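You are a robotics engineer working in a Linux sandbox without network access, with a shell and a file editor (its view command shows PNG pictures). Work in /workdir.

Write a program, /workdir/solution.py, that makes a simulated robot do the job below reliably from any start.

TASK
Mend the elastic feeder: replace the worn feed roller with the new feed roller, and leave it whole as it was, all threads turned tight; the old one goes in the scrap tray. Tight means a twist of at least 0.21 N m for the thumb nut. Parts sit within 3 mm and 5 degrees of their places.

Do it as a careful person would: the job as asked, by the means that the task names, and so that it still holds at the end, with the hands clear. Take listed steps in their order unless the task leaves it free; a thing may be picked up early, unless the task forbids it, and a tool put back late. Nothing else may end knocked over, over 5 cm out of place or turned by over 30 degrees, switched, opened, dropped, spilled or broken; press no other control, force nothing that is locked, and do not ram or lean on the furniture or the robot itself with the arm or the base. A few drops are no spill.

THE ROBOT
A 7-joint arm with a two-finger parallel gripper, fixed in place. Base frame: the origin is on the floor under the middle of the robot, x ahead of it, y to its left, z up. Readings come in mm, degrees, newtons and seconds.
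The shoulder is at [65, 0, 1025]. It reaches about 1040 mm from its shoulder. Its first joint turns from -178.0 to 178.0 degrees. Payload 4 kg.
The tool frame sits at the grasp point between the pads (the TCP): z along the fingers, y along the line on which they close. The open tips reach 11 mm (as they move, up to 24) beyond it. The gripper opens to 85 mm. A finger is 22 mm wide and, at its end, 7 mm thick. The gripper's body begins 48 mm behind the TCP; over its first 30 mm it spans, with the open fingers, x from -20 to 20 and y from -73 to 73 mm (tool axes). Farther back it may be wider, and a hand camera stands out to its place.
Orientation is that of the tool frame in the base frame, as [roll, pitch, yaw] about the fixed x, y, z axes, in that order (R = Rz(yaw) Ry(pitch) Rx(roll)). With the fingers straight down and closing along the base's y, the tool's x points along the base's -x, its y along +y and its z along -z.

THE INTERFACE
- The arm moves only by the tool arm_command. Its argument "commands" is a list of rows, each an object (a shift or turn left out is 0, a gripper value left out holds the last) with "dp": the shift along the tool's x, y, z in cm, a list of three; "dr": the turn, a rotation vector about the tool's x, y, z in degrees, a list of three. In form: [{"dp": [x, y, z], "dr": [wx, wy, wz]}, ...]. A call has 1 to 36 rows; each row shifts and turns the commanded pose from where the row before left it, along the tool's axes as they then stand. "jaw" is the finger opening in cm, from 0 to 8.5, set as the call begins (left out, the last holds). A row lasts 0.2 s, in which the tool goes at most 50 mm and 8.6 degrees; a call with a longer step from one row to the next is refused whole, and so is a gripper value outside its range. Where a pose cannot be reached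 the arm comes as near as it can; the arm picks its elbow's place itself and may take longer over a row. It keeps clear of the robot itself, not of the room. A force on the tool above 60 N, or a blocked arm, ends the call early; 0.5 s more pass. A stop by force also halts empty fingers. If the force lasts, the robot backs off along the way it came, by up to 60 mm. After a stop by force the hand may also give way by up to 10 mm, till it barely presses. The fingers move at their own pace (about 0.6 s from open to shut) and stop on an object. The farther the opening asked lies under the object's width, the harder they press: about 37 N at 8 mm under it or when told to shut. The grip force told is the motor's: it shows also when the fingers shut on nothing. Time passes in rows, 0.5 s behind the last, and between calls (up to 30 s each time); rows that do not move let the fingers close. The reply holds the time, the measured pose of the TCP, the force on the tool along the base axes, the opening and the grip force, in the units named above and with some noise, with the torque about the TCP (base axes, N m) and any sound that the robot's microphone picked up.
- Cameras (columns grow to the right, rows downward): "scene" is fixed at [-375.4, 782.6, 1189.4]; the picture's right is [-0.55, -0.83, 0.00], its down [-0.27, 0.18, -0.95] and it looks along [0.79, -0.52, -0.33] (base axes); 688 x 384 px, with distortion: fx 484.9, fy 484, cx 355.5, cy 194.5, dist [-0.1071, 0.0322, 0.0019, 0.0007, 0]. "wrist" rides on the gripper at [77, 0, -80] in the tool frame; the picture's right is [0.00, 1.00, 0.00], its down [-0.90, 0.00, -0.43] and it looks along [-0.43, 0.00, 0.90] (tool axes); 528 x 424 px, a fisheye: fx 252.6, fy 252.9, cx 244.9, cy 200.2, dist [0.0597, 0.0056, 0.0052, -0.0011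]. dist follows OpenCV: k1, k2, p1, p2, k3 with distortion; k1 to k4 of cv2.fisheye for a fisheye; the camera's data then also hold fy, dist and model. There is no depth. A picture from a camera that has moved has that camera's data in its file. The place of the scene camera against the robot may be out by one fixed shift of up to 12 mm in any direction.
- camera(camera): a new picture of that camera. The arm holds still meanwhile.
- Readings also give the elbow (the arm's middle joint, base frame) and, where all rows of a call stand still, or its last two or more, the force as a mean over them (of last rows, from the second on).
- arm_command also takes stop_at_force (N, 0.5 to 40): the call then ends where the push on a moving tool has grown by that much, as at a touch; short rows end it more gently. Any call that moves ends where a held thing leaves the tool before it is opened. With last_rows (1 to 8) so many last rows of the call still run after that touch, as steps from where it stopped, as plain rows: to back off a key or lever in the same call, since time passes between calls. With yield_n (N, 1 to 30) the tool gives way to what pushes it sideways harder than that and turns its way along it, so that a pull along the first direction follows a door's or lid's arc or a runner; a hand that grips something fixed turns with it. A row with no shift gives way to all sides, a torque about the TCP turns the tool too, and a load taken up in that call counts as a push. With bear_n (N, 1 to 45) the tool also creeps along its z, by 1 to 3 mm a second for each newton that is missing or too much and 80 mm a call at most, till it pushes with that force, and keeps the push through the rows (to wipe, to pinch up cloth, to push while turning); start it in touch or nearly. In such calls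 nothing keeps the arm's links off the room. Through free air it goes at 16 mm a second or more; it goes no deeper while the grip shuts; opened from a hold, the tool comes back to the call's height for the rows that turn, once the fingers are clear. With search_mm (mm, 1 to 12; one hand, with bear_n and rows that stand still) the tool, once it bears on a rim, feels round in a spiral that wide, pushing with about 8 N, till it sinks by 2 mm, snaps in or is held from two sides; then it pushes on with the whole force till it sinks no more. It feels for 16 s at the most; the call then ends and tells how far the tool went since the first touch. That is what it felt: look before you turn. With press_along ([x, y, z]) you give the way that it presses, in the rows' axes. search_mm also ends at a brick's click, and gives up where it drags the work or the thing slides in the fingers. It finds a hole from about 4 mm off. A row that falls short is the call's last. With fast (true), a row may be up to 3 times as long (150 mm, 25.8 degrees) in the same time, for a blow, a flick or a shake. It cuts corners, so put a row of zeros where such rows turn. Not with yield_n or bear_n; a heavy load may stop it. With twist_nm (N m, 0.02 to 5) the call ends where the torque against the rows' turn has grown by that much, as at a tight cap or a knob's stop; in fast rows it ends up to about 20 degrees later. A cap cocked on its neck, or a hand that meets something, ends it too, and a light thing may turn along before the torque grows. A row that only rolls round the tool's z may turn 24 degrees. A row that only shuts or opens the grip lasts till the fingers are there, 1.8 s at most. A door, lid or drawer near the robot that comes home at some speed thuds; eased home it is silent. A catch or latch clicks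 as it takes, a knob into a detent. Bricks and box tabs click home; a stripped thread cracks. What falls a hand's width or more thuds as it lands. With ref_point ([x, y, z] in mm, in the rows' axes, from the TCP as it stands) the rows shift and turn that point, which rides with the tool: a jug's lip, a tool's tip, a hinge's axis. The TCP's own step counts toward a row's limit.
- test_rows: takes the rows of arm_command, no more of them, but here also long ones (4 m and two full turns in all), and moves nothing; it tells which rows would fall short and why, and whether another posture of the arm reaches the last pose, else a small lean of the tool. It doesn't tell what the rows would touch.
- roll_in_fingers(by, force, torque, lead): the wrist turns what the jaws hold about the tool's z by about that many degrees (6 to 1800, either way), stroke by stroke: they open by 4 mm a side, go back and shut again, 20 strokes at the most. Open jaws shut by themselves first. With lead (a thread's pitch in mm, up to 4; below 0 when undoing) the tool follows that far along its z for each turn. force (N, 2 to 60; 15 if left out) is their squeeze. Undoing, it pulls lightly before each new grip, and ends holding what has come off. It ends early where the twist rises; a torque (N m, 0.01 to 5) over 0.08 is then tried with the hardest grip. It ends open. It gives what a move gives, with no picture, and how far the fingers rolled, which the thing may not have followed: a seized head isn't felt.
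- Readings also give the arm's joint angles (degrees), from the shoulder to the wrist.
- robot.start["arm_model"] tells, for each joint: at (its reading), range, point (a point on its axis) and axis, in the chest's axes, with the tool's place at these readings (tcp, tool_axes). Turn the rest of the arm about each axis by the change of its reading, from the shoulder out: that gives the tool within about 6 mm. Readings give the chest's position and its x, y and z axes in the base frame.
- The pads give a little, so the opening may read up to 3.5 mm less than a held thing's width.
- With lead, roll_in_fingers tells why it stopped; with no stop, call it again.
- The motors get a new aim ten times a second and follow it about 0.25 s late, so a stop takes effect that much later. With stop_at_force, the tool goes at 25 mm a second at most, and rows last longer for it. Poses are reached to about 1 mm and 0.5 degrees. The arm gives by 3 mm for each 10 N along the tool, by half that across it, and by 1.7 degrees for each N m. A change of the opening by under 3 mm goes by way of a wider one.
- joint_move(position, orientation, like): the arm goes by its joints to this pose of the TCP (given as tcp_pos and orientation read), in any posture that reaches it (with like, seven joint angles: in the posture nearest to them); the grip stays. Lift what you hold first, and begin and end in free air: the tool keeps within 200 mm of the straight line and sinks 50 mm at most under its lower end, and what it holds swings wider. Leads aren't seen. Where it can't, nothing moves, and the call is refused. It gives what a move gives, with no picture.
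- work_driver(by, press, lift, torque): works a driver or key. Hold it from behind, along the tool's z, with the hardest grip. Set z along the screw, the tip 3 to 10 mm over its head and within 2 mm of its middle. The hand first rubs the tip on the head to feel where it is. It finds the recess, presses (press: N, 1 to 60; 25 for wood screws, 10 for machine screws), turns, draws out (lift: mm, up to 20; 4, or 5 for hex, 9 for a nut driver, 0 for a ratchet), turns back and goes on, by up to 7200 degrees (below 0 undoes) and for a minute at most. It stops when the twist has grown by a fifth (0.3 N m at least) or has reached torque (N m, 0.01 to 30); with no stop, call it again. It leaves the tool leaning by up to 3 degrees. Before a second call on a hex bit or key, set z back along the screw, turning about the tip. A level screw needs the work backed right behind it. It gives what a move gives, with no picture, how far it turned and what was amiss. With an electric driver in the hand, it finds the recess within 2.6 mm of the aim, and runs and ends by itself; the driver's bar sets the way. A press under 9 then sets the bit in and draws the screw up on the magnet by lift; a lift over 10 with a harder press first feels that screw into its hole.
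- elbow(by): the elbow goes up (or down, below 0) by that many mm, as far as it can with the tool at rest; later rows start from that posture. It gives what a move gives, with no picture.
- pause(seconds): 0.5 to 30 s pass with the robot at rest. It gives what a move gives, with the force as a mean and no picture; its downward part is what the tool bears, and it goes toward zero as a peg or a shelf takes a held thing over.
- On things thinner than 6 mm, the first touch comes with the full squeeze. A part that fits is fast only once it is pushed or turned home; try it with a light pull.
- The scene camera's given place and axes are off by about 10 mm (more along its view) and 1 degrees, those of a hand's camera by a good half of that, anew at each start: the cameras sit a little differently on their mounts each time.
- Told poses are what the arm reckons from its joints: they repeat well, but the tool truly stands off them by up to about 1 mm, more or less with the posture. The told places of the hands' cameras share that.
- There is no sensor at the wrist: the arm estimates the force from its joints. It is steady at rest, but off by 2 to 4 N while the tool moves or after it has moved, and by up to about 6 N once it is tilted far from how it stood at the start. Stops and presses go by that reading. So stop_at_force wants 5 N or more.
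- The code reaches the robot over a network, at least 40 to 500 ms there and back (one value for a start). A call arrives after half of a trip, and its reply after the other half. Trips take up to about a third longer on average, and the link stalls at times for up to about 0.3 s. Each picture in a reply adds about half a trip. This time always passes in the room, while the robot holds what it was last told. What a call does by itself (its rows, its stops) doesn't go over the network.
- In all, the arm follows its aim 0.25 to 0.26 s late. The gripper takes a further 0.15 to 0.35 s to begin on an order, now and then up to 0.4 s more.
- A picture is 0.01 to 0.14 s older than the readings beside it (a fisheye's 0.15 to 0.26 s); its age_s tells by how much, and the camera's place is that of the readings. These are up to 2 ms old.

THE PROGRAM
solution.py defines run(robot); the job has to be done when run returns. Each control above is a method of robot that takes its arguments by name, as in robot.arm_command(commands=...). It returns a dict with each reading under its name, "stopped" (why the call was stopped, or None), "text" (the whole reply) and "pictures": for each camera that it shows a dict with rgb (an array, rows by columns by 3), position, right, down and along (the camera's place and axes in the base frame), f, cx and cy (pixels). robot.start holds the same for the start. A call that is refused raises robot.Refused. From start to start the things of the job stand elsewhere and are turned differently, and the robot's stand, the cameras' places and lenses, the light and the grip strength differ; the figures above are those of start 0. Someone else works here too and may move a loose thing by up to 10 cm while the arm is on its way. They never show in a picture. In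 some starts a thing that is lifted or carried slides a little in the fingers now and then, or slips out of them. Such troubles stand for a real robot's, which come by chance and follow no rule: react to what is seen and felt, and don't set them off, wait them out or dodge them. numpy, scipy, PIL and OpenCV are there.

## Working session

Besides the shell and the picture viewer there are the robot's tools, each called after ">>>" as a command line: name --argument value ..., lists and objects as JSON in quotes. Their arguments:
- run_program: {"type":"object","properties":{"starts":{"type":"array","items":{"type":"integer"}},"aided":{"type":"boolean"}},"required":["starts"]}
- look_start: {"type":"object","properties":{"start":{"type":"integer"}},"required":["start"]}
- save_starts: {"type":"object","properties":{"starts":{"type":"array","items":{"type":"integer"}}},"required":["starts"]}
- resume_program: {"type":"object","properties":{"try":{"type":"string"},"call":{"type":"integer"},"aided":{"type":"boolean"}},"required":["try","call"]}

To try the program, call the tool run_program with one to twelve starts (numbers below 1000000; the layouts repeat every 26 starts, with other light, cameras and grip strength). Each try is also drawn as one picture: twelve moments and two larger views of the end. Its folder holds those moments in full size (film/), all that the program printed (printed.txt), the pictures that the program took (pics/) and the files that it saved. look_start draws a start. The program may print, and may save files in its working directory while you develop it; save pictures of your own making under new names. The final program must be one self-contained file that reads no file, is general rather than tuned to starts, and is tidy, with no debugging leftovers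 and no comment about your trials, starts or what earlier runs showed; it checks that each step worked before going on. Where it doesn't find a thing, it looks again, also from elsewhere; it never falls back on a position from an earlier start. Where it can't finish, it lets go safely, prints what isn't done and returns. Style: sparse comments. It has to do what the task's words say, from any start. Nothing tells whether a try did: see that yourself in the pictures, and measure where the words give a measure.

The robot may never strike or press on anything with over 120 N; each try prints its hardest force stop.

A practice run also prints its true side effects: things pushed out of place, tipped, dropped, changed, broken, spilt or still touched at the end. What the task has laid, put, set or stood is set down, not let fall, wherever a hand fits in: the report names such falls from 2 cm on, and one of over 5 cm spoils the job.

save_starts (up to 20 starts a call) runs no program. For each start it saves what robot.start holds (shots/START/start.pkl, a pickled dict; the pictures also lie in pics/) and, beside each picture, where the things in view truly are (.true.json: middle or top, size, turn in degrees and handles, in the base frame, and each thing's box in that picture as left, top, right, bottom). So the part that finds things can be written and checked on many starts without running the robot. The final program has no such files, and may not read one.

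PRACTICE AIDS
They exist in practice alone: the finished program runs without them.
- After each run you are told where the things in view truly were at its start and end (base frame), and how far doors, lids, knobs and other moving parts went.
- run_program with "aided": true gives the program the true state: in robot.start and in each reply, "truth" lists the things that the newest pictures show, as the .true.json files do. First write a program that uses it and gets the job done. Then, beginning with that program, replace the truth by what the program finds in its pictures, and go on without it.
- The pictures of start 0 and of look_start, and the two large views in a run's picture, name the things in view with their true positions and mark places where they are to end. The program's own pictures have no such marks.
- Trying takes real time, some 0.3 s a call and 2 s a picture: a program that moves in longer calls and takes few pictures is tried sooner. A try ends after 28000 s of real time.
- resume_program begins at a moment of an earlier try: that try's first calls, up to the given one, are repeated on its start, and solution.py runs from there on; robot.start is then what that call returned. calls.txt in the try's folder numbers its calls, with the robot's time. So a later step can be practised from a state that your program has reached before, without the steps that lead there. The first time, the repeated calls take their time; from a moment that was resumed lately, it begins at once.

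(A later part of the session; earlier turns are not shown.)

>>> run_program --starts '[0,1,2,3]' --aided true

```text
start 0: the program ran to its end; ended at 1192 s after 449 calls; force stops 0; side effects: none; picture: runs/012_start0/film.png
truly, at the start (base frame, mm): elastic feeder base middle [415.0, 565.0, 754.0], turned -89.0 degrees; feed roller middle [518.0, 360.0, 719.0], turned -8.0 degrees; pinch roller middle [415.0, 545.0, 735.0], turned -89.0 degrees; bearing plate middle [415.0, 565.0, 758.0], turned -89.0 degrees; gear middle [414.0, 586.0, 768.0], turned -89.0 degrees; gear middle [415.0, 545.0, 768.0], turned -81.0 degrees; top plate middle [415.0, 565.0, 781.0], turned -89.0 degrees; hand wheel middle [414.0, 586.0, 794.0], turned -89.0 degrees; thumb nut middle [413.0, 643.0, 792.0], turned -89.0 degrees; thumb nut middle [417.0, 487.0, 792.0], turned -89.0 degrees; worn feed roller middle [414.0, 586.0, 735.0], turned -89.0 degrees
truly, at the end (base frame, mm): elastic feeder base middle [416.0, 541.0, 754.0], turned -88.0 degrees; feed roller middle [415.0, 561.0, 735.0], turned 30.0 degrees; pinch roller middle [417.0, 521.0, 735.0], turned -89.0 degrees; bearing plate middle [416.0, 541.0, 758.0], turned -88.0 degrees; gear middle [415.0, 562.0, 768.0], turned -88.0 degrees; gear middle [417.0, 521.0, 768.0], turned -78.0 degrees; top plate middle [416.0, 541.0, 781.0], turned -89.0 degrees; hand wheel middle [416.0, 561.0, 794.0], turned -89.0 degrees; thumb nut middle [414.0, 619.0, 792.0], turned -6.0 degrees; thumb nut middle [418.0, 463.0, 792.0], turned -31.0 degrees; worn feed roller middle [407.0, 202.0, 723.0], turned -150.0 degrees; scrap top [408.0, 202.0, 708.0], turned -136.0 degrees; iron plug middle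 [420.0, 740.0, 725.0], turned 90.0 degrees; scrap tray middle [408.0, 202.0, 720.0], turned -136.0 degrees; poly mailer middle [748.0, 480.0, 734.0], its own corners [[872.0, 274.0, 733.0], [890.0, 673.0, 735.0], [623.0, 687.0, 733.0], [605.0, 287.0, 733.0]], 100% lying open; banded mailer bundle middle [750.0, 480.0, 718.0], turned 86.0 degrees
Stopped: the feeder cannot be brought to its place. Not done: put the feeder back in its place

start 1: the program ran to its end; ended at 1127 s after 451 calls; force stops 0; side effects: none; picture: runs/012_start1/film.png
truly, at the start (base frame, mm): elastic feeder base middle [486.0, -494.0, 754.0], turned 167.0 degrees; feed roller middle [78.0, -538.0, 719.0], turned -39.0 degrees; pinch roller middle [466.0, -490.0, 735.0], turned 167.0 degrees; bearing plate middle [486.0, -494.0, 758.0], turned 167.0 degrees; top plate middle [486.0, -494.0, 781.0], turned 167.0 degrees; hand wheel middle [506.0, -499.0, 794.0], turned 167.0 degrees; thumb nut middle [562.0, -512.0, 792.0], turned 167.0 degrees; thumb nut middle [410.0, -476.0, 792.0], turned 167.0 degrees; worn feed roller middle [506.0, -499.0, 735.0], turned 167.0 degrees; scrap top [282.0, -581.0, 708.0], turned 5.0 degrees
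truly, at the end (base frame, mm): elastic feeder base middle [470.0, -490.0, 754.0], turned 167.0 degrees; feed roller middle [490.0, -495.0, 735.0], turned -24.0 degrees; pinch roller middle [450.0, -486.0, 735.0], turned 167.0 degrees; bearing plate middle [470.0, -491.0, 758.0], turned 167.0 degrees; top plate middle [470.0, -491.0, 781.0], turned 167.0 degrees; hand wheel middle [490.0, -495.0, 794.0], turned 167.0 degrees; thumb nut middle [546.0, -507.0, 792.0], turned -118.0 degrees; thumb nut middle [394.0, -473.0, 792.0], turned -132.0 degrees; worn feed roller middle [283.0, -581.0, 723.0], turned 111.0 degrees; scrap top [282.0, -581.0, 708.0], turned 5.0 degrees; scrap tray middle [282.0, -581.0, 720.0], turned 5.0 degrees; iron plug middle [790.0, -520.0, 725.0], turned 0.0 degrees; poly mailer middle [530.0, -848.0, 734.0], its own corners [[323.0, -972.0, 733.0], [723.0, -991.0, 735.0], [737.0, -724.0, 733.0], [337.0, -705.0, 733.0]], 100% lying open
gear: the fingers did not close on it; trying again
Stopped: the feeder cannot be brought to its place. Not done: put the feeder back in its place

start 2: the program ran to its end; ended at 1070 s after 348 calls; force stops 0; side effects: none; picture: runs/012_start2/film.png
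truly, at the start (base frame, mm): elastic feeder base middle [429.0, -402.0, 754.0], turned 151.0 degrees; feed roller middle [97.0, -411.0, 719.0], turned 179.0 degrees; pinch roller middle [412.0, -392.0, 735.0], turned 151.0 degrees; bearing plate middle [429.0, -402.0, 758.0], turned 151.0 degrees; gear middle [447.0, -412.0, 768.0], turned 151.0 degrees; gear middle [412.0, -392.0, 768.0], turned 158.0 degrees; top plate middle [429.0, -402.0, 781.0], turned 151.0 degrees; hand wheel middle [447.0, -412.0, 794.0], turned 151.0 degrees; thumb nut middle [497.0, -440.0, 792.0], turned 151.0 degrees; thumb nut middle [361.0, -364.0, 792.0], turned 151.0 degrees; worn feed roller middle [447.0, -412.0, 735.0], turned 151.0 degrees; scrap top [215.0, -455.0, 708.0], turned 100.0 degrees; scrap tray middle [215.0, -455.0, 720.0], turned 100.0 degrees
truly, at the end (base frame, mm): elastic feeder base middle [429.0, -402.0, 754.0], turned 151.0 degrees; feed roller middle [447.0, -412.0, 735.0], turned -170.0 degrees; pinch roller middle [411.0, -392.0, 735.0], turned 151.0 degrees; bearing plate middle [430.0, -401.0, 758.0], turned 151.0 degrees; gear middle [448.0, -412.0, 768.0], turned 151.0 degrees; gear middle [412.0, -391.0, 768.0], turned 158.0 degrees; top plate middle [430.0, -402.0, 781.0], turned 151.0 degrees; hand wheel middle [447.0, -412.0, 794.0], turned 150.0 degrees; thumb nut middle [497.0, -440.0, 792.0], turned -164.0 degrees; thumb nut middle [361.0, -364.0, 792.0], turned 166.0 degrees; worn feed roller middle [215.0, -454.0, 723.0], turned 109.0 degrees; scrap top [215.0, -455.0, 708.0], turned 100.0 degrees; iron plug middle [690.0, -420.0, 725.0], turned 0.0 degrees; scrap tray middle [215.0, -455.0, 720.0], turned 100.0 degrees; poly mailer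 middle [430.0, -748.0, 734.0], its own corners [[223.0, -872.0, 733.0], [623.0, -891.0, 735.0], [637.0, -624.0, 733.0], [237.0, -605.0, 733.0]], 100% lying open; banded mailer bundle middle [430.0, -750.0, 718.0], turned -4.0 degrees
The feeder is mended.

start 3: the program ran to its end; ended at 1052 s after 345 calls; force stops 0; side effects: none; picture: runs/012_start3/film.png
truly, at the start (base frame, mm): elastic feeder base middle [369.0, 474.0, 754.0], turned 10.0 degrees; feed roller middle [443.0, 323.0, 719.0], turned 25.0 degrees; pinch roller middle [389.0, 477.0, 735.0], turned 10.0 degrees; bearing plate middle [369.0, 474.0, 758.0], turned 10.0 degrees; top plate middle [369.0, 474.0, 781.0], turned 10.0 degrees; hand wheel middle [349.0, 470.0, 794.0], turned 10.0 degrees; thumb nut middle [292.0, 460.0, 792.0], turned 10.0 degrees; thumb nut middle [446.0, 487.0, 792.0], turned 10.0 degrees; worn feed roller middle [349.0, 470.0, 735.0], turned 10.0 degrees; scrap top [595.0, 280.0, 708.0], turned -120.0 degrees; scrap tray middle [595.0, 280.0, 720.0], turned -120.0 degrees
truly, at the end (base frame, mm): elastic feeder base middle [369.0, 474.0, 754.0], turned 10.0 degrees; feed roller middle [348.0, 470.0, 735.0], turned -5.0 degrees; pinch roller middle [389.0, 477.0, 735.0], turned 10.0 degrees; bearing plate middle [368.0, 474.0, 758.0], turned 10.0 degrees; top plate middle [369.0, 474.0, 781.0], turned 10.0 degrees; hand wheel middle [349.0, 470.0, 794.0], turned 10.0 degrees; thumb nut middle [292.0, 460.0, 792.0], turned 14.0 degrees; thumb nut middle [446.0, 487.0, 792.0], turned 6.0 degrees; worn feed roller middle [595.0, 279.0, 723.0], turned 43.0 degrees; scrap top [595.0, 280.0, 708.0], turned -120.0 degrees; iron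 plug middle [163.0, 643.0, 725.0], turned 135.0 degrees; poly mailer middle [578.0, 692.0, 734.0], its own corners [[812.0, 633.0, 733.0], [543.0, 929.0, 735.0], [344.0, 750.0, 733.0], [614.0, 454.0, 733.0]], 100% lying open; scrap tray middle [595.0, 280.0, 720.0], turned -120.0 degrees; banded mailer bundle middle [580.0, 693.0, 718.0], turned 131.0 degrees
The feeder is mended.
```

```bash
cd /workdir; ls; ls runs | tail -20; wc -l src/*.py; cat dev/build.py; cat dev/x_prep.py
```

```text
dev
pics
runs
shots
solution.py
src
start0
010_start12
010_start16
010_start17
010_start19
010_start22
010_start23
010_start25
010_start4
010_start5
010_start7
010_start8
011_start17
011_start22
011_start23
011_start7
011_start8
012_start0
012_start1
012_start2
012_start3
  167 src/a_geometry.py
  239 src/b_vision.py
   86 src/c_feeder.py
   91 src/d_bench.py
  132 src/e_arm.py
  121 src/f_setup.py
  471 src/g_job.py
 1307 total
import glob,sys
code=''.join(open(f).read() for f in sorted(glob.glob('/workdir/src/[a-y]_*.py')))
open('/workdir/dev/core.py','w').write(code)
if len(sys.argv)>1:
    extra=''.join(open(f).read() for f in sys.argv[2:])
    open('/workdir/solution.py','w').write(code+extra)
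def EDIT(job, steps): return steps[:1]
```

```bash
cd /workdir; cat src/a_geometry.py src/b_vision.py
```

```text
"""Replaces the worn feed roller of the elastic feeder. Lengths in mm, angles in degrees."""
from functools import partial

import cv2
import numpy as np
from scipy import ndimage
from scipy.optimize import least_squares
from scipy.spatial.transform import Rotation

UP = np.array([0.0, 0.0, 1.0])
inv = np.linalg.inv
norm = np.linalg.norm

SHOULDER = np.array([60.0, 0.0, 1025.0])
ARM_LENGTH, HAND_LENGTH = 735.0, 309.5
REACH = 705.0           # from the shoulder's axis, with the fingers straight down
DOWN = np.diag([1.0, -1.0, -1.0, 1.0])


class Failed(Exception):
    """The job cannot be finished."""


class Mishap(Exception):
    """A step went wrong and may be tried again."""


# ---------------------------------------------------------------- poses (4 x 4)

def pose(shift=(0, 0, 0), turn=(0, 0, 0)):
    m = np.eye(4)
    m[:3, :3] = Rotation.from_rotvec(turn, degrees=True).as_matrix()
    m[:3, 3] = shift
    return m


def upright(place, yaw):
    return pose(place, (0, 0, yaw))


def apply(m, points):
    return points @ m[:3, :3].T + m[:3, 3]


def turn_of(m):
    return Rotation.from_matrix(m[:3, :3]).as_rotvec(degrees=True)


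def yaw_of(m):
    return np.degrees(np.arctan2(m[1, 0], m[0, 0]))


def tilt_of(m):
    return np.degrees(np.arccos(min(1.0, abs(m[2, 2]))))


def wrap(angle, period=360):
    return (angle + period / 2) % period - period / 2


def heading(angle):
    return np.array([np.cos(np.radians(angle)), np.sin(np.radians(angle)), 0.0])


def gap(a, b):
    return np.hypot(a[0] - b[0], a[1] - b[1])


def azimuth(place):
    return np.degrees(np.arctan2(place[..., 1] - SHOULDER[1], place[..., 0] - SHOULDER[0]))


def finger_reach(opening):
    return np.interp(opening, [0, 30, 40, 52.5, 65, 85], [24.3, 23.9, 22.8, 20.8, 18.1, 11.3])


# ---------------------------------------------------------------- shapes
# An edge is an array of (point, tangent); a solid is (centre, half sizes, is it round).

def ring(radius, z, u=0.0, count=None):
    a = np.linspace(0, 2 * np.pi, count or max(20, int(radius * 2.4)), endpoint=False)
    c, s, o = np.cos(a), np.sin(a), 0 * a
    return np.stack([np.c_[u + radius * c, radius * s, o + z], np.c_[-s, c, o]], 1)


def rim(a, b, z, corner, v=0.0):
    sides = []
    for s in (-1, 1):
        sides += [[(x, v + s * b, z), (-s, 0, 0)] for x in np.linspace(corner - a, a - corner, int(a / 2))]
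        sides += [[(s * a, v + y, z), (0, s, 0)] for y in np.linspace(corner - b, b - corner, int(b / 1.5))]
    return np.array(sides, float)


def teeth(z):
    return np.concatenate([ring(21.7, z, count=48)[::2], ring(19.3, z, count=48)[1::2]])


def rod(radius, low, high, u=0.0):
    return np.array([u, 0, (low + high) / 2]), np.array([radius, radius, (high - low) / 2]), True


def block(low, high):
    return np.add(low, high) / 2, np.abs(np.subtract(high, low)) / 2, False


def hand_solids(opening):
    y, tip = opening / 2, finger_reach(opening)
    solids = [block((-22, -45, -100), (22, 45, -53))]
    for s in (-1, 1):
        solids += [block((-12.5, s * (y - 0.7), tip - 42), (12.5, s * (y + 10), tip + 1.5)),
                   block((-15, s * (y + 4), tip - 50), (15, s * (y + 24), tip - 26)),
                   block((-19, s * max(y - 8, 14), -60), (19, s * 80, tip - 43))]
    return solids


def hidden(points, eye, solids):
    """Which points lie behind one of the solids, seen from the eye."""
    ray = eye - points
    ray[np.abs(ray) < 1e-6] = 1e-6
    out = np.zeros(len(points), bool)
    for centre, half, is_round in solids:
        p = points - centre
        t0, t1 = (-half - p) / ray, (half - p) / ray
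        enter, leave = np.minimum(t0, t1).max(1), np.maximum(t0, t1).min(1)
        if is_round:
            a, b = (ray[:, :2] ** 2).sum(1), (p[:, :2] * ray[:, :2]).sum(1)
            root = np.sqrt(np.maximum(b * b - a * ((p[:, :2] ** 2).sum(1) - half[0] ** 2), 0))
            enter, leave = np.maximum(enter, (-b - root) / a), np.minimum(leave, (-b + root) / a)
        out |= np.minimum(leave, 1) > np.maximum(enter, 0) + 1e-6
    return out


class Kind:
    """A flat-topped thing, with its origin in the middle of its underside.

    top: the edges of its top face, the outline first; foot: the outline of its underside;
    bite: how far above its underside the finger tips hold it; pitch: the turn that leaves it alike.
    """

    def __init__(self, size, colour, top, foot=None, bite=1.5, pitch=None):
        self.length, self.width, self.height = size
        self.round = self.length == self.width
        self.colour, self.top, self.foot, self.pitch = colour, top, foot, pitch
        half = np.array([self.length / 2 + 1, self.width / 2 + 1, self.height / 2 - 0.6])
        self.solids = [(UP * self.height / 2, half, self.round)]
        self.depth = bite + finger_reach(self.width)


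def plate(colour, post_hole):
    holes = np.concatenate([ring(post_hole if abs(u) > 50 else 4.6, 8, u) for u in (-78, -20.5, 20.5, 78)])
    return Kind((190, 52, 8), colour, [rim(95, 26, 8, 7), holes], rim(95, 26, 0, 7), 1.0, 180)


def roller(colour):
    return Kind((40, 40, 30), colour, [ring(19.75, 30), ring(10.7, 30.6), ring(4.3, 30)], bite=17.0)


WHEEL = Kind((44, 44, 18), 'red', [ring(21.7, 18), ring(4.4, 18)], ring(21.3, 2.3, count=52), 2.0)
NUT = Kind((30, 30, 15), 'brass', [ring(15, 14.9), ring(4.35, 14.8)], ring(14.6, 0, count=36), 2.0)
GEAR = Kind((40, 40, 12), 'pale', [teeth(12), ring(4.15, 12)], pitch=15)
TOP_PLATE, BEARING_PLATE = plate('green', 4.6), plate('pale', 7.2)
NEW_ROLLER, WORN_ROLLER, PINCH_ROLLER = roller('black'), roller('brown'), roller('red')
BASE = Kind((200, 112, 16), 'green', [rim(99.9, 55.8, 15.7, 4), rim(85.3, 9.15, 16.2, 2, -43)],
            rim(99.9, 55.8, 0.8, 4), pitch=360)
TRAY = Kind((120, 100, 32), 'yellow', [rim(60, 50, 32, 9)], rim(60, 50, 0, 9), pitch=180)
SHAFTS = [rod(4, 16, 101, -20.5), rod(4, 16, 79, 20.5)] + [
    rod(r, 16, z, u) for u in (-78, 78) for r, z in ((12, 50), (7, 73), (4, 96))]


# ---------------------------------------------------------------- vision

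class View:
    """A picture, with the camera's pose and the hand that stands in it."""

    def __init__(self, picture, camera, tool=None, opening=85.0):
        self.picture, self.camera, self.tool, self.opening = picture, camera, tool, opening
        self.rgb = cv2.GaussianBlur(picture['rgb'].astype(np.float32), (0, 0), 0.7)

    def project(self, points, camera=None):
        pic, k = self.picture, self.picture['dist']
        q = apply(inv(self.camera if camera is None else camera), points)
        if pic.get('model') == 'fisheye':
            r = np.hypot(q[..., 0], q[..., 1]) + 1e-9
            t = np.arctan2(r, q[..., 2])
            scale = t * np.polyval([k[3], k[2], k[1], k[0], 1], t * t) / r
            x, y, inside = q[..., 0] * scale, q[..., 1] * scale, t < 1.12
        else:
            depth = np.maximum(q[..., 2], 1e-3)
            a, b = q[..., 0] / depth, q[..., 1] / depth
            r2 = np.minimum(a * a + b * b, 2)
            scale = np.polyval([k[4], k[1], k[0], 1], r2)
            x = a * scale + 2 * k[2] * a * b + k[3] * (r2 + 2 * a * a)
            y = b * scale + 2 * k[3] * a * b + k[2] * (r2 + 2 * b * b)
            inside = r2 < 1.2
        uv = np.stack([pic['f'] * x + pic['cx'], pic.get('fy', pic['f']) * y + pic['cy']], -1)
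        uv[~inside] = -1000
        return uv

    def sees(self, points, bodies=()):
        """Which points are in the picture and not behind the hand or the (pose, solids) given."""
        flat = points.reshape(-1, 3)
        uv = self.project(flat)
        seen = ((uv > 3) & (uv < np.array(self.rgb.shape[1::-1]) - 4)).all(1)
        if self.tool is not None:
            bodies = [*bodies, (self.tool, hand_solids(self.opening))]
        for m, solids in bodies:
            back = inv(m)
            seen[seen] = ~hidden(apply(back, flat[seen]), apply(back, self.camera[:3, 3]), solids)
        return seen.reshape(points.shape[:-1])

    def edges_of(self, kind, place, bodies=()):
        """The kind's edges that show at this place, in its own frame, with the number of each one's group."""
        edges = [*kind.top, *([] if kind.foot is None else [kind.foot])]
        use = [np.ones(len(e), bool) for e in edges]
        if kind.foot is not None:
            ray = apply(inv(place), self.camera[:3, 3]) - kind.foot[:, 0]
            facing = (np.cross(kind.foot[:, 1], UP) * ray).sum(1)
            wall = kind.height * self.picture['f'] * facing / (ray * ray).sum(1)
            use[0], use[-1] = (wall < 0.5) | (wall > 3.5), wall >= 0.5
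        group = np.concatenate([np.full(len(e), i) for i, e in enumerate(edges)])
        edges = np.concatenate(edges)
        use = np.concatenate(use) & self.sees(apply(place, edges[:, 0]), bodies)
        return edges[use], group[use]

    def sample(self, uv):
        return cv2.remap(self.rgb, uv.astype(np.float32), None, cv2.INTER_LINEAR)

    def edge_shifts(self, uv, normal, reach):
        """For each point the step along its normal to the best edge near by, and its strength."""
        steps = np.arange(-reach - 1, reach + 1.1, 0.5)
        line = uv[:, None] + steps[:, None] * normal[:, None]
        along = normal[:, None, ::-1] * (1, -1)
        profile = sum(self.sample(line + t * along) for t in (-0.8, 0, 0.8)) / 3
        slope = norm(profile[:, 2:] - profile[:, :-2], axis=2)
        left, mid, right = slope[:, :-2], slope[:, 1:-1], slope[:, 2:]
        strength = mid / (profile[:, 2:-2].mean(2) + 30)
        strength = strength / np.hypot(strength, 0.15) * ((mid >= left) & (mid > right))
        best = np.argmax(strength * np.exp(-0.5 * (steps[2:-2] / reach) ** 2), 1)
        at = np.arange(len(uv)), best
        peak = 0.25 * (left[at] - right[at]) / np.minimum(left[at] - 2 * mid[at] + right[at], -1e-6)
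        return steps[2:-2][best] + np.clip(peak, -0.25, 0.25), strength[at]


def colour_mask(rgb, colour):
    rgb = rgb + 6.0
    red, blue = np.log(rgb[..., 0] / rgb[..., 1]), np.log(rgb[..., 2] / rgb[..., 1])
    light = rgb.max(-1)
    return {'mat': lambda: (red < -0.2) & (blue > 0.05) & (blue < 0.45) & (light > 40),
            'green': lambda: (red < -0.06) & (blue < 0.05) & (blue > -0.4),
            'red': lambda: red > 0.6,
            'brass': lambda: (blue < -0.45) & (red > 0) & (red < 0.6),
            'yellow': lambda: (blue < -0.6) & (red > 0) & (red < 0.4),
            'pale': lambda: (red > -0.15) & (red < 0.3) & (blue > -0.4) & (blue < 0.2) & (light > 45),
            'brown': lambda: (red > -0.1) & (red < 0.45) & (blue > -0.5) & (blue < 0.15) & (light < 160),
            'black': lambda: (np.abs(red) < 0.3) & (np.abs(blue) < 0.3) & (light < 85)}[colour]()


def fit_edges(shots, model, spread, reaches, start=None):
    """Fits model edges to pictures.

    shots: (view, edges in the body's frame); model(x): a (camera, body) pair of poses for each
    shot; spread: how far each parameter may be from zero. Gives x and how well each edge was found.
    """
    spread = np.asarray(spread, float)
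    x = np.zeros(len(spread)) if start is None else start

    def pixels(x, step=0.0):
        return [view.project(apply(body, edges[:, 0] + step * edges[:, 1]), camera)
                for (view, edges), (camera, body) in zip(shots, model(x))]

    for reach in reaches:
        found = []
        for (view, _), uv, ahead in zip(shots, pixels(x), pixels(x, 0.2)):
            normal = (ahead - uv)[:, ::-1] * (1, -1)
            normal /= norm(normal, axis=1, keepdims=True) + 1e-9
            found.append((normal, *view.edge_shifts(uv, normal, reach)))
        normal, shift, strength = map(np.concatenate, zip(*found))
        uv = np.concatenate(pixels(x))
        slopes = np.stack([((np.concatenate(pixels(x + d)) - uv) * normal).sum(1) / 0.01
                           for d in 0.01 * np.eye(len(x))], 1).clip(-50, 50)
        step = np.zeros(len(x))
        for scale in np.geomspace(reach, max(0.6, reach / 4), 5):
            weight = 0.5 * strength ** 2 / (1 + ((shift - slopes @ step) / scale) ** 2) ** 2
            step = np.linalg.solve(slopes.T @ (weight[:, None] * slopes) + np.diag(spread ** -2),
                                   slopes.T @ (weight * shift) - x / spread ** 2)
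        x = x + step
    return x, strength * np.exp(-0.5 * (shift - slopes @ step) ** 2)


def ground_grid(centre, span, step):
    g = np.arange(-span, span + step / 2, step)
    return np.dstack([*np.meshgrid(centre[0] + g, centre[1] + g, indexing='ij'), np.zeros((len(g), len(g)))])


def correlate(image, kernel):
    return cv2.filter2D(image.astype(np.float32), -1, kernel.astype(np.float32), borderType=cv2.BORDER_CONSTANT)


def on_face(kind, x, y):
    if kind.round:
        r = np.hypot(x, y)
        return (r < kind.width / 2 - 2) & (r > (12 if kind.height > 25 else 6))
    inside = (np.abs(x) < kind.length / 2 - 2) & (np.abs(y) < kind.width / 2 - 2)
    return inside & (y > -33) if kind is BASE else inside


def face_maps(view, kind, grid, bodies):
    """The picture laid on a level grid: the grain of its edges (two maps) and the kind's colour."""
    flat = view.sample(view.project(grid))
    seen = cv2.resize(view.sees(grid[::3, ::3], bodies).astype(np.uint8), grid.shape[:2])
    seen = cv2.erode(seen, np.ones((3, 3)))
    dx, dy = (g / (flat.mean(2, keepdims=True) + 30) for g in np.gradient(flat, axis=(0, 1)))
    gain = seen / ((dx * dx + dy * dy).sum(2) + 0.06 ** 2)
    return (gain * (dx * dx - dy * dy).sum(2), gain * (2 * dx * dy).sum(2),
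            colour_mask(flat, kind.colour) * seen + 0.5 * (1 - seen))


def face_score(maps, kind, place, half, step):
    grain = np.zeros((2, 2 * half + 1, 2 * half + 1))
    for edges in kind.top:
        tangent = edges[:, 1] @ place[:3, :3].T
        twice = 2 * np.arctan2(tangent[:, 1], tangent[:, 0])
        cell = tuple(np.round(apply(place, edges[:, 0])[:, :2] / step).astype(int).T + half)
        for kernel, part in zip(grain, (np.cos(twice), np.sin(twice))):
            np.add.at(kernel, cell, -part / len(edges) / len(kind.top))
    local = apply(inv(place), ground_grid((0, 0), half * step, step))
    face = on_face(kind, local[..., 0], local[..., 1])
    edge = sum(correlate(m, cv2.GaussianBlur(k, (0, 0), 0.6)) for m, k in zip(maps, grain))
    return edge * correlate(maps[2], face / face.sum())


def matches(view, items, centre, span, yaws, bodies=(), count=3):
    """Upright poses, level with centre, where the top faces of the (kind, seat) items match the picture."""
    size = max(abs(seat[0, 3]) + np.hypot(kind.length, 0 if kind.round else kind.width) / 2 for kind, seat in items)
    step = float(np.clip(norm(view.camera[:3, 3] - centre) / 230, 0.6, 1.6)) * (1 if size < 30 else 1.5)
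    half = int(size / step) + 5
    grid = ground_grid(centre, span + half * step, step) + UP * centre[2]
    maps = [face_maps(view, kind, grid + UP * (seat[2, 3] + kind.height), bodies) for kind, seat in items]
    best, best_yaw = np.zeros(grid.shape[:2]), np.zeros(grid.shape[:2])
    for yaw in yaws:
        score = np.mean([face_score(m, kind, upright((0, 0, 0), yaw) @ seat, half, step)
                         for m, (kind, seat) in zip(maps, items)], 0)
        best_yaw[score > best] = yaw
        best = np.maximum(best, score)
    best[norm(grid - centre, axis=2) > span] = 0
    found = []
    while len(found) < count and best.max() > 0.08:
        cell = np.unravel_index(best.argmax(), best.shape)
        found.append(upright(grid[cell], best_yaw[cell]))
        best[norm(grid - grid[cell], axis=2) < 6] = 0
    return found


def colour_share(view, kind, place, bodies=()):
    face = ground_grid((0, 0), kind.length / 2, kind.width / 16).reshape(-1, 3) + UP * kind.height
    face = apply(place, face[on_face(kind, face[:, 0], face[:, 1])])
    face = face[view.sees(face, bodies)]
    return colour_mask(view.sample(view.project(face)[None]), kind.colour).mean() if len(face) > 9 else 0.0


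def settle(view, kind, expected, spread, first, bodies):
    top = pose(UP * kind.height)

    def placed(x):
        return expected @ top @ pose(x[:3], x[3:]) @ inv(top)

    place = first
    offset = inv(expected @ top) @ place @ top
    x = np.r_[offset[:3, 3], turn_of(offset)]
    for reaches in ((3, 2), (2, 1.5, 1.5)):
        edges, group = view.edges_of(kind, place, bodies)
        if len(edges) < 16:
            return place, 0.0
        x, found = fit_edges([(view, edges)], lambda x: [(view.camera, placed(x))], spread, reaches, x)
        place = placed(x)
    shares = [found[group == i].sum() / max((group == i).sum(), 0.4 * len(e)) for i, e in enumerate(kind.top)]
    return place, np.prod(shares) ** (1 / len(shares)) * colour_share(view, kind, place, bodies)


def refine(view, kind, expected, spread, first=None, bodies=()):
    """The pose near the expected one that fits best, starting at first, and how well it fits (0 to 1).

    spread: how far it may be off along x, y and z, and about x, y and z.
    """
    first = expected if first is None else first
    spread = [*spread[:5], 0.01 if kind.round else spread[5]]

    def at_phase(angle):
        turn = pose(turn=UP * angle)
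        return settle(view, kind, expected @ turn, spread, first @ turn, bodies)

    if kind is not GEAR:
        return at_phase(0)
    wave = sum(at_phase(k * kind.pitch / 3)[1] * np.exp(2j * np.pi * k / 3) for k in range(3))
    return at_phase(np.angle(wave) / (2 * np.pi) * kind.pitch)


def sightings(view, kind, expected, span, swing=90, bodies=(), count=3):
    """Things of this kind that lie flat near the expected pose and level with it, as (pose, quality)."""
    turns = [-5, 0, 5] if kind is GEAR else [0] if kind.round else np.arange(-swing, swing + 1, 3)
    firsts = matches(view, [(kind, np.eye(4))], expected[:3, 3], span, yaw_of(expected) + np.array(turns), bodies, count)
    return [refine(view, kind, first, (4, 4, 0.4, 0.3, 0.3, 4), bodies=bodies) for first in firsts]


def best_of(found):
    return max(found, key=lambda entry: entry[1], default=(None, 0.0))
```

```bash
cd /workdir; cat src/c_feeder.py src/d_bench.py
```

```text
# ---------------------------------------------------------------- the feeder

class Part:
    """On its shaft a part is rise above its seat; off it, rise is None and place is its pose."""

    def __init__(self, name, kind, seat=None, rise=0.0):
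        self.name, self.kind, self.seat, self.rise = name, kind, seat, rise
        self.place, self.hand_yaw = None, None

    @property
    def seated(self):
        return self.rise == 0


class Feeder:
    """Its frame has x along the plates and the origin on the bench, under the middle of the base."""

    def __init__(self):
        self.pose = None
        self.wheel = Part('hand wheel', WHEEL, pose((-20.5, 0, 81)))
        self.nuts = [Part('thumb nut', NUT, pose((u, 0, 81))) for u in (-78, 78)]
        self.top = Part('top plate', TOP_PLATE, pose((0, 0, 73)))
        self.gears = [Part('gear', GEAR, upright((u, 0, 58), yaw)) for u, yaw in ((-20.5, 0), (20.5, 7.5))]
        self.bearing = Part('bearing plate', BEARING_PLATE, pose((0, 0, 50)))
        self.worn = Part('worn feed roller', WORN_ROLLER, pose((-20.5, 0, 16)))
        self.new = Part('new feed roller', NEW_ROLLER, pose((-20.5, 0, 16)), None)
        self.stack = [self.wheel, *self.nuts, self.top, *self.gears, self.bearing]
        self.parts = [*self.stack, self.worn, self.new]

    def items(self):
        fixed = [(BASE, np.eye(4)), (PINCH_ROLLER, pose((20.5, 0, 16)))]
        return fixed + [(part.kind, part.seat) for part in self.parts if part.seated]

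    def bodies(self, at, without=None):
        return [(at, SHAFTS)] + [(at @ seat, kind.solids) for kind, seat in self.items() if seat is not without]

    def place_of(self, part):
        return part.place if part.rise is None else self.pose @ part.seat @ pose(UP * part.rise)

    def record(self, part, place):
        part.place, part.rise = place, None
        if part.seat is not None:
            offset = inv(self.pose @ part.seat) @ place
            if norm(offset[:2, 3]) < 2.5 and (part.kind.round or abs(wrap(yaw_of(offset), 180)) < 3):
                part.rise = offset[2, 3] if offset[2, 3] > 2.5 else 0.0

    def shelves(self, point=None):
        """The heights of the bench, the base and the plates; with a point, of those under it."""
        u, v, _ = (0, 0, 0) if point is None else np.abs(apply(inv(self.pose), point))
        return [0.0] + [seat[2, 3] + kind.height for kind, seat in self.items()
                        if not kind.round and u < kind.length / 2 and v < kind.width / 2]

    def edges(self, view, at, bodies=()):
        items, found = self.items(), []
        for kind, seat in items:
            if kind is not GEAR:
                others = [(at @ s, k.solids) for k, s in items if s is not seat]
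                edges = view.edges_of(kind, at @ seat, [(at, SHAFTS), *others, *bodies])[0]
                edges[:, 0] += seat[:3, 3]
                found.append(edges)
        return np.concatenate(found)

    def fit(self, view, at, bodies=(), rise=0.01):
        """The pose near the one given that fits the picture best, and how well it fits (0 to 1)."""
        for reaches in ((6, 4, 3), (2, 1.5, 1.5)):
            edges = self.edges(view, at, bodies)
            if len(edges) < 30:
                return at, 0.0
            x, found = fit_edges([(view, edges)], lambda x: [(view.camera, at @ upright(x[:3], x[3]))],
                                 [4, 4, rise, 2], reaches)
            at = at @ upright(x[:3], x[3])
        return at, agreement(edges, found)

    def search(self, view, centre, span, yaws, bodies=(), rise=0.01):
        items = self.items()
        plates = [seat[2, 3] for kind, seat in items if not kind.round and kind is not BASE]
        showing = [(kind, seat) for kind, seat in items if kind is BASE or seat[2, 3] >= max(plates, default=0)]
        return best_of(self.fit(view, at, bodies, rise) for at in matches(view, showing, centre, span, yaws, bodies))


def agreement(edges, found):
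    """The share found of the lengthwise or of the crosswise edges, whichever is less."""
    weights = edges[:, 1, :2] ** 2
    return (found @ weights / np.maximum(weights.sum(0), 15)).min()


# ---------------------------------------------------------------- room on the bench

def hand_discs(kind, with_part=True):
    """The room that a part and the hand round it take up: (x, y, radius, height over the bench)."""
    half = kind.width / 2
    discs = [(0, 0, 50, 80), (40, 0, 24, 45), (80, 0, 32, 80)]
    for s in (-1, 1):
        discs += [(0, s * (half + 10), 13, 0), (0, s * (half + 20), 16, 25), (0, s * 56, 24, 45)]
    if with_part:
        discs += [(x, 0, half + 1, 0) for x in ([0] if kind.round else np.linspace(-76, 76, 7))]
    return discs


def extent(kind, place, extra=0.0):
    return place, kind.length / 2 + extra, kind.width / 2 + extra, kind.height


class Bench:
    """The space over the bench counts as free where a camera has seen the mat through it."""
    STEP, SPAN = 5.0, 750.0

    def __init__(self, centre, views):
        self.level = centre[2]
        self.grid = ground_grid(centre, self.SPAN, self.STEP) + UP * self.level
        self.free = {height: np.zeros(self.grid.shape[:2], bool) for height in (0, 25, 45, 80, 115)}
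        for view in views:
            mat = colour_mask(cv2.GaussianBlur(view.rgb, (0, 0), 1.3), 'mat').astype(np.uint8)
            mat, below = cv2.morphologyEx(mat, cv2.MORPH_OPEN, np.ones((3, 3))), False
            for height, free in self.free.items():
                points = self.grid + UP * height
                clear = cv2.remap(mat, view.project(points).astype(np.float32), None, cv2.INTER_NEAREST) > 0
                clear[clear] = view.sees(points[clear])
                free |= clear | below
                below = free
        labels, _ = ndimage.label(ndimage.binary_opening(self.free[0]))
        mat = labels == np.bincount(labels[labels > 0], minlength=2).argmax()
        self.outline = cv2.convexHull(self.grid[mat][:, :2].astype(np.float32))

    def holds(self, point):
        return cv2.pointPolygonTest(self.outline, (float(point[0]), float(point[1])), True) > -25

    def under(self, place, length, width):
        local = apply(inv(place), self.grid)
        return (np.abs(local[..., 0]) < length) & (np.abs(local[..., 1]) < width)

    def mark(self, thing, free):
        place, length, width, top = thing
        for height, layer in self.free.items():
            if free or height < top:
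                layer[self.under(place, length, width)] = free

    def room(self, things):
        """For each height the signed distance to the nearest obstacle, these things included."""
        taken = [(self.under(place, length, width), top) for place, length, width, top in things]
        maps = {}
        for height, free in self.free.items():
            free = free & ~np.any([cells for cells, top in taken if top > height], 0)
            maps[height] = (ndimage.distance_transform_edt(free) - 0.5 * free
                            - ndimage.distance_transform_edt(~free)) * self.STEP
        return maps

    def margins(self, room, points, yaw, discs):
        for x, y, radius, height in discs:
            cells = (points + heading(yaw) * x + heading(yaw + 90) * y - self.grid[0, 0])[:, :2] / self.STEP
            yield ndimage.map_coordinates(room[height], cells.T, order=1, mode='nearest') - radius

    def crowding(self, room, points, yaw, discs):
        """A cost, like a detour in mm, for discs that come close to obstacles."""
        return sum((3 if disc[3] else 1) * np.maximum(14 - margin, 0) ** 2
                   for disc, margin in zip(discs, self.margins(room, points, yaw, discs)))

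    def spot(self, kind, things, near, yaw):
        """A free place for a part, near the point given and turned about as given."""
        room = self.room(things)
        radius = norm((self.grid - SHOULDER)[..., :2], axis=2)
        points = self.grid[(room[0] > 10) & (radius > 300) & (radius < REACH - 10)]
        if not len(points):
            raise Failed('there is no room on the bench')
        options = []
        for turn in range(-180, 180, 15):
            cost = (norm(points - near, axis=1) + 0.3 * abs(turn)
                    + self.crowding(room, points, yaw + turn, hand_discs(kind))
                    + 1e5 * (np.abs(wrap(yaw + turn - azimuth(points))) > 140))
            options.append((upright(points[cost.argmin()], yaw + turn), -cost.min()))
        return best_of(options)[0]

    def passable(self, way):
        room, discs = self.room([]), [(0, 0, 50, 115), (0, -56, 24, 115), (0, 56, 24, 115), (80, 0, 32, 115)]
        return all(margin[0] > 0 for tool in way for margin in self.margins(room, tool[None, :3, 3], yaw_of(tool), discs))
```

```bash
cd /workdir; cat src/e_arm.py src/f_setup.py
```

```text
# ---------------------------------------------------------------- the arm

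STILL = {'dp': [0, 0, 0], 'dr': [0, 0, 0]}


def hand(place, yaw, lean=0.0):
    """The tool with the fingers down, leaning outward as asked or as far as it takes to reach the place."""
    for angle in lean + np.array(sorted(np.arange(-20, 40, 0.5), key=abs)):
        tool = pose(place, np.cross(heading(azimuth(place)), UP) * angle) @ upright((0, 0, 0), yaw) @ DOWN
        if 255 < norm(apply(tool, -UP * HAND_LENGTH) - SHOULDER) < ARM_LENGTH - 6:
            return tool
    raise Failed('a place is out of reach')


def raised(tool, by):
    return pose(UP * by) @ tool


def tool_pose(reply):
    return pose(reply['tcp_pos'], Rotation.from_euler('xyz', reply['orientation'], degrees=True).as_rotvec(degrees=True))


def camera_pose(picture):
    axes = np.array([picture['right'], picture['down'], picture['along']]).T
    return pose(picture['position'], Rotation.from_matrix(axes).as_rotvec(degrees=True))


class Arm:
    """Keeps track of the commanded pose (aim), on which all rows build."""

    def __init__(self, robot):
        self.robot, self.holding = robot, None
        self.note(robot.start, True)
        self.mount = inv(self.tool) @ camera_pose(robot.start['pictures']['wrist'])

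    def note(self, reply, anew=False):
        self.reply, self.tool, self.width = reply, tool_pose(reply), reply['gripper_width']
        self.stopped, self.wrist = reply.get('stopped') or '', reply['joint angles'][6]
        anew = anew or any(words in reply.get('text', '') for words in ('now the measured one', 'out of reach'))
        if anew:
            self.aim = self.tool
        if self.holding is not None and self.width < self.holding - 4:
            self.holding = None
            raise Mishap('it slipped from the fingers')
        if 'left the tool' in self.stopped:
            raise Mishap('it slid in the fingers')
        return anew

    def look(self):
        picture = self.robot.camera(camera='wrist')['pictures']['wrist']
        return View(picture, self.tool @ self.mount, self.tool, self.width)

    def way(self, target, step):
        """Poses from the aim to the target, turning the way round that the last joint allows."""
        start, origin = self.aim, np.zeros(3)
        sweep = azimuth(target[:3, 3]) - azimuth(start[:3, 3])
        swing = wrap(yaw_of(target) - yaw_of(start) - sweep + self.wrist) - self.wrist + sweep
        tip = turn_of(inv(upright(origin, swing) @ start) @ target)
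        shift = target[:3, 3] - start[:3, 3]
        count = int(np.ceil(max(norm(shift) / step, (abs(swing) + norm(tip)) / 8.4, 1)))
        return [upright(start[:3, 3] + t * shift, t * swing) @ pose(turn=turn_of(start)) @ pose(turn=t * tip)
                for t in np.linspace(0, 1, count + 1)]

    def go(self, target, step=40.0, wait=0, rest=0, **options):
        """Straight to the target; tells whether the rows ran to their end."""
        way = self.way(target, step)
        moves = [inv(a) @ b for a, b in zip(way, way[1:])]
        rows = [{'dp': (m[:3, 3] / 10).tolist(), 'dr': turn_of(m).tolist()} for m in moves]
        rows, line = [STILL] * wait + rows + [STILL] * rest, target[:3, 3] - way[0][:3, 3]
        for first in range(0, len(rows), 36):
            if self.note(self.robot.arm_command(commands=rows[first:first + 36], **options)):
                return False
            if self.stopped:
                share = np.clip((self.tool - way[0])[:3, 3] @ line / max(line @ line, 1e-6), 0, 1)
                self.aim = way[round(share * len(moves))].copy()
                self.aim[:3, 3] = way[0][:3, 3] + share * line
                return False
        self.aim = target
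        return True

    def move(self, target, rest=2, **options):
        """Through free air, making sure that the tool arrives."""
        for _ in range(3):
            self.go(target, rest=rest, **options)
            error = inv(target) @ self.tool
            if norm(error[:3, 3]) < 1.4 and norm(turn_of(error)) < 0.7:
                return
            if norm(self.reply['wrist_force']) > 25 or 'force' in self.stopped:
                raise Mishap('the arm met something')
            self.aim = self.tool
        if norm(error[:3, 3]) > 5:
            raise Mishap('the arm did not get to its place')

    def swing(self, to):
        """By the joints, round the shoulder at its height, to a pose from which the camera looks over the bench."""
        start = azimuth(self.tool[:3, 3])
        for angle in np.linspace(start, to, int(abs(to - start) / 75) + 2)[1:]:
            target = hand(SHOULDER + heading(angle) * 400, angle, 14)
            turn = Rotation.from_matrix(target[:3, :3]).as_euler('xyz', degrees=True)
            self.note(self.robot.joint_move(position=target[:3, 3].tolist(), orientation=turn.tolist(),
                                            like=[float(angle), 15, 0, 85, 0, 65, 0]))
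            self.aim = target
        self.move(target)

    def jaws(self, opening):
        self.holding = None
        self.note(self.robot.arm_command(commands=[STILL], jaw=opening / 10))

    def grip(self, width):
        self.jaws(width - 9)
        if not width - 4 < self.width < width + 4:
            raise Mishap('the fingers did not close on it')
        self.holding = self.width

    def roll(self, angle, advance=0.0, **options):
        """Rolls about the fingers and goes along them, after a wait for the jaws."""
        count = int(np.ceil(abs(angle) / 23.9))
        rows = [STILL] * 3 + [{'dp': [0, 0, advance / count / 10], 'dr': [0, 0, angle / count]}] * count
        self.aim = self.aim @ pose(UP * advance, UP * angle)
        reply = self.robot.arm_command(commands=rows, **options)
        self.note(reply, bool(reply['stopped']))

    def feel_down(self):
        """Feels round for the way in, then pushes down as far as it goes."""
        down = (-self.aim[2, :3]).tolist()
        self.note(self.robot.arm_command(commands=[STILL] * 2, bear_n=6, search_mm=4, press_along=down), True)

    def tighten(self, torque, lead):
        self.note(self.robot.roll_in_fingers(by=720, force=15, torque=torque, lead=lead), True)
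        return 'rose to the torque' in self.stopped


# ---------------------------------------------------------------- getting to know the bench

USUAL_BENCH = 700.0     # only where the search for the bench's height begins
BESIDE_WHEEL = 32.0     # along the top plate, where the fingers have room


def mat_azimuth(picture):
    view = View(picture, camera_pose(picture))
    grid = ground_grid(SHOULDER, 1400, 10) + UP * USUAL_BENCH
    labels, count = ndimage.label(ndimage.binary_opening(colour_mask(view.sample(view.project(grid)), 'mat')))
    return azimuth(grid[labels == np.bincount(labels[labels > 0]).argmax()].mean(0)) if count else 0.0


def survey(arm, angles):
    """Wide views from these directions, from the height of the shoulder."""
    if arm.aim[2, 3] < SHOULDER[2] - 10:
        arm.move(hand(np.r_[arm.aim[:2, 3], SHOULDER[2]], yaw_of(arm.aim)), rest=0)
    for angle in angles:
        arm.swing(float(np.clip(wrap(angle), -170, 170)))
        yield arm.look()


def sight_feeder(feeder, view, level):
    """Looks for the hand wheel, then for the whole feeder round it."""
    wheel = feeder.wheel.seat[2, 3]
    found = sightings(view, WHEEL, pose(np.r_[view.camera[:2, 3], level + wheel]), 480)
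    places = [place[:3, 3] - UP * wheel for place, quality in sorted(found, key=lambda s: -s[1])[:2] if quality > 0.3]
    return best_of(feeder.search(view, place, 30, np.arange(0, 360, 4), rise=10) for place in places)


def find_feeder(arm, feeder, middle):
    """Sets the feeder's rough pose and gives the wide views taken."""
    side = np.sign(azimuth(arm.tool[:3, 3]) - middle) or 1
    views = []
    for turns in ((30, 0, -30), (-60, 60), (100, 140), (-100, -140)):
        new = list(survey(arm, middle + side * np.array(turns)))
        views += new
        for change in (0, -40, 40, -80, 80):
            for view in reversed(new):
                feeder.pose, quality = sight_feeder(feeder, view, USUAL_BENCH + change)
                if quality > 0.48:
                    return views
    raise Failed('the feeder is not to be seen')


def along_feeder(feeder):
    """The turn from the feeder's yaw to that of a hand which closes across the plates."""
    return 180 * (abs(wrap(yaw_of(feeder.pose) - azimuth(feeder.pose[:3, 3]))) > 90)


def fit_mount(arm, feeder, views, seen):
    """Fits the camera's place on the hand and the feeder's pose to the views; gives the worst view's quality."""
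    mount, start = arm.mount, feeder.pose
    corners = np.array([(u, v, z) for u in (-90, 90) for v, z in ((-56, 16), (56, 16), (0, 96))], float)
    targets = [view.project(apply(at, corners)) for view, at in zip(views, seen)]
    spread = np.array([8, 8, 8, 1, 1, 1, 20, 20, 0.01, 4])

    def model(x):
        return [(view.tool @ mount @ pose(x[:3], x[3:6]), start @ upright(x[6:9], x[9])) for view in views]

    def misfit(x):
        pixels = [view.project(apply(at, corners), camera) for view, (camera, at) in zip(views, model(x))]
        return np.r_[np.clip(np.ravel(pixels) - np.ravel(targets), -60, 60), x / spread]

    x = least_squares(misfit, np.zeros(10), loss='soft_l1', x_scale=spread).x
    for reaches in ((5, 4, 3), (2, 2, 1.5)):
        shots = []
        for view, (camera, at) in zip(views, model(x)):
            view.camera = camera
            shots.append((view, feeder.edges(view, at)))
        x, found = fit_edges(shots, model, spread, reaches, x)
    arm.mount, feeder.pose = mount @ pose(x[:3], x[3:6]), start @ upright(x[6:9], x[9])
    for view in views:
        view.camera = view.tool @ arm.mount
    shares = np.split(found, np.cumsum([len(edges) for _, edges in shots]))
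    return min(agreement(edges, share) for (_, edges), share in zip(shots, shares))


def close_views(arm, feeder):
    """Views of the feeder from several sides, and where it seems to be in each."""
    views, seen = [], []
    arm.move(hand(np.r_[feeder.pose[:2, 3], SHOULDER[2]], yaw_of(feeder.pose) + along_feeder(feeder)), rest=0)
    for back, aside, height, turn in ((40, 0, 230, 0), (0, 0, 165, -75), (20, 70, 190, 0), (20, -70, 190, 0), (0, 0, 165, 75)):
        facing = upright(feeder.pose[:3, 3], yaw_of(feeder.pose) + along_feeder(feeder) + turn)
        arm.move(hand(apply(facing, np.array([-back, aside, height])), yaw_of(facing)), rest=3)
        view = arm.look()
        at, quality = feeder.search(view, feeder.pose[:3, 3], 30, yaw_of(feeder.pose) + np.arange(-6, 7, 2), rise=10)
        if quality < 0.45:
            at, quality = sight_feeder(feeder, view, feeder.pose[2, 3])
            views, seen = ([], []) if quality > 0.45 else (views, seen)
        if quality > 0.45:
            feeder.pose = at
            views.append(view)
            seen.append(at)
    return views, seen


def calibrate(arm, feeder):
    """Measures the camera's mount, the feeder's pose and, by a touch on the top plate, the bench's height."""
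    for _ in range(3):
        views, seen = close_views(arm, feeder)
        if len(views) < 4 or fit_mount(arm, feeder, views, seen) < 0.42:
            continue
        plate = feeder.top.seat[2, 3] + TOP_PLATE.height + finger_reach(0)
        touch = hand(apply(feeder.pose, np.array([BESIDE_WHEEL, 0, plate])), yaw_of(feeder.pose) + along_feeder(feeder))
        arm.move(raised(touch, 55))
        if feeder.fit(arm.look(), feeder.pose)[1] < 0.42:
            arm.move(raised(touch, 80))
            continue
        reached = arm.go(raised(touch, -30), step=2.5, stop_at_force=6)
        error = arm.tool[2, 3] - touch[2, 3] + 0.4
        arm.move(raised(touch, 55 + max(error, 0)))
        if not reached and abs(error) < 25:
            arm.mount, feeder.pose = pose(-UP * error) @ arm.mount, raised(feeder.pose, error)
            for view in views:
                view.camera = view.tool @ arm.mount
            fit_mount(arm, feeder, views, [feeder.pose] * len(views))
            return views
    raise Failed('the feeder cannot be measured')
```

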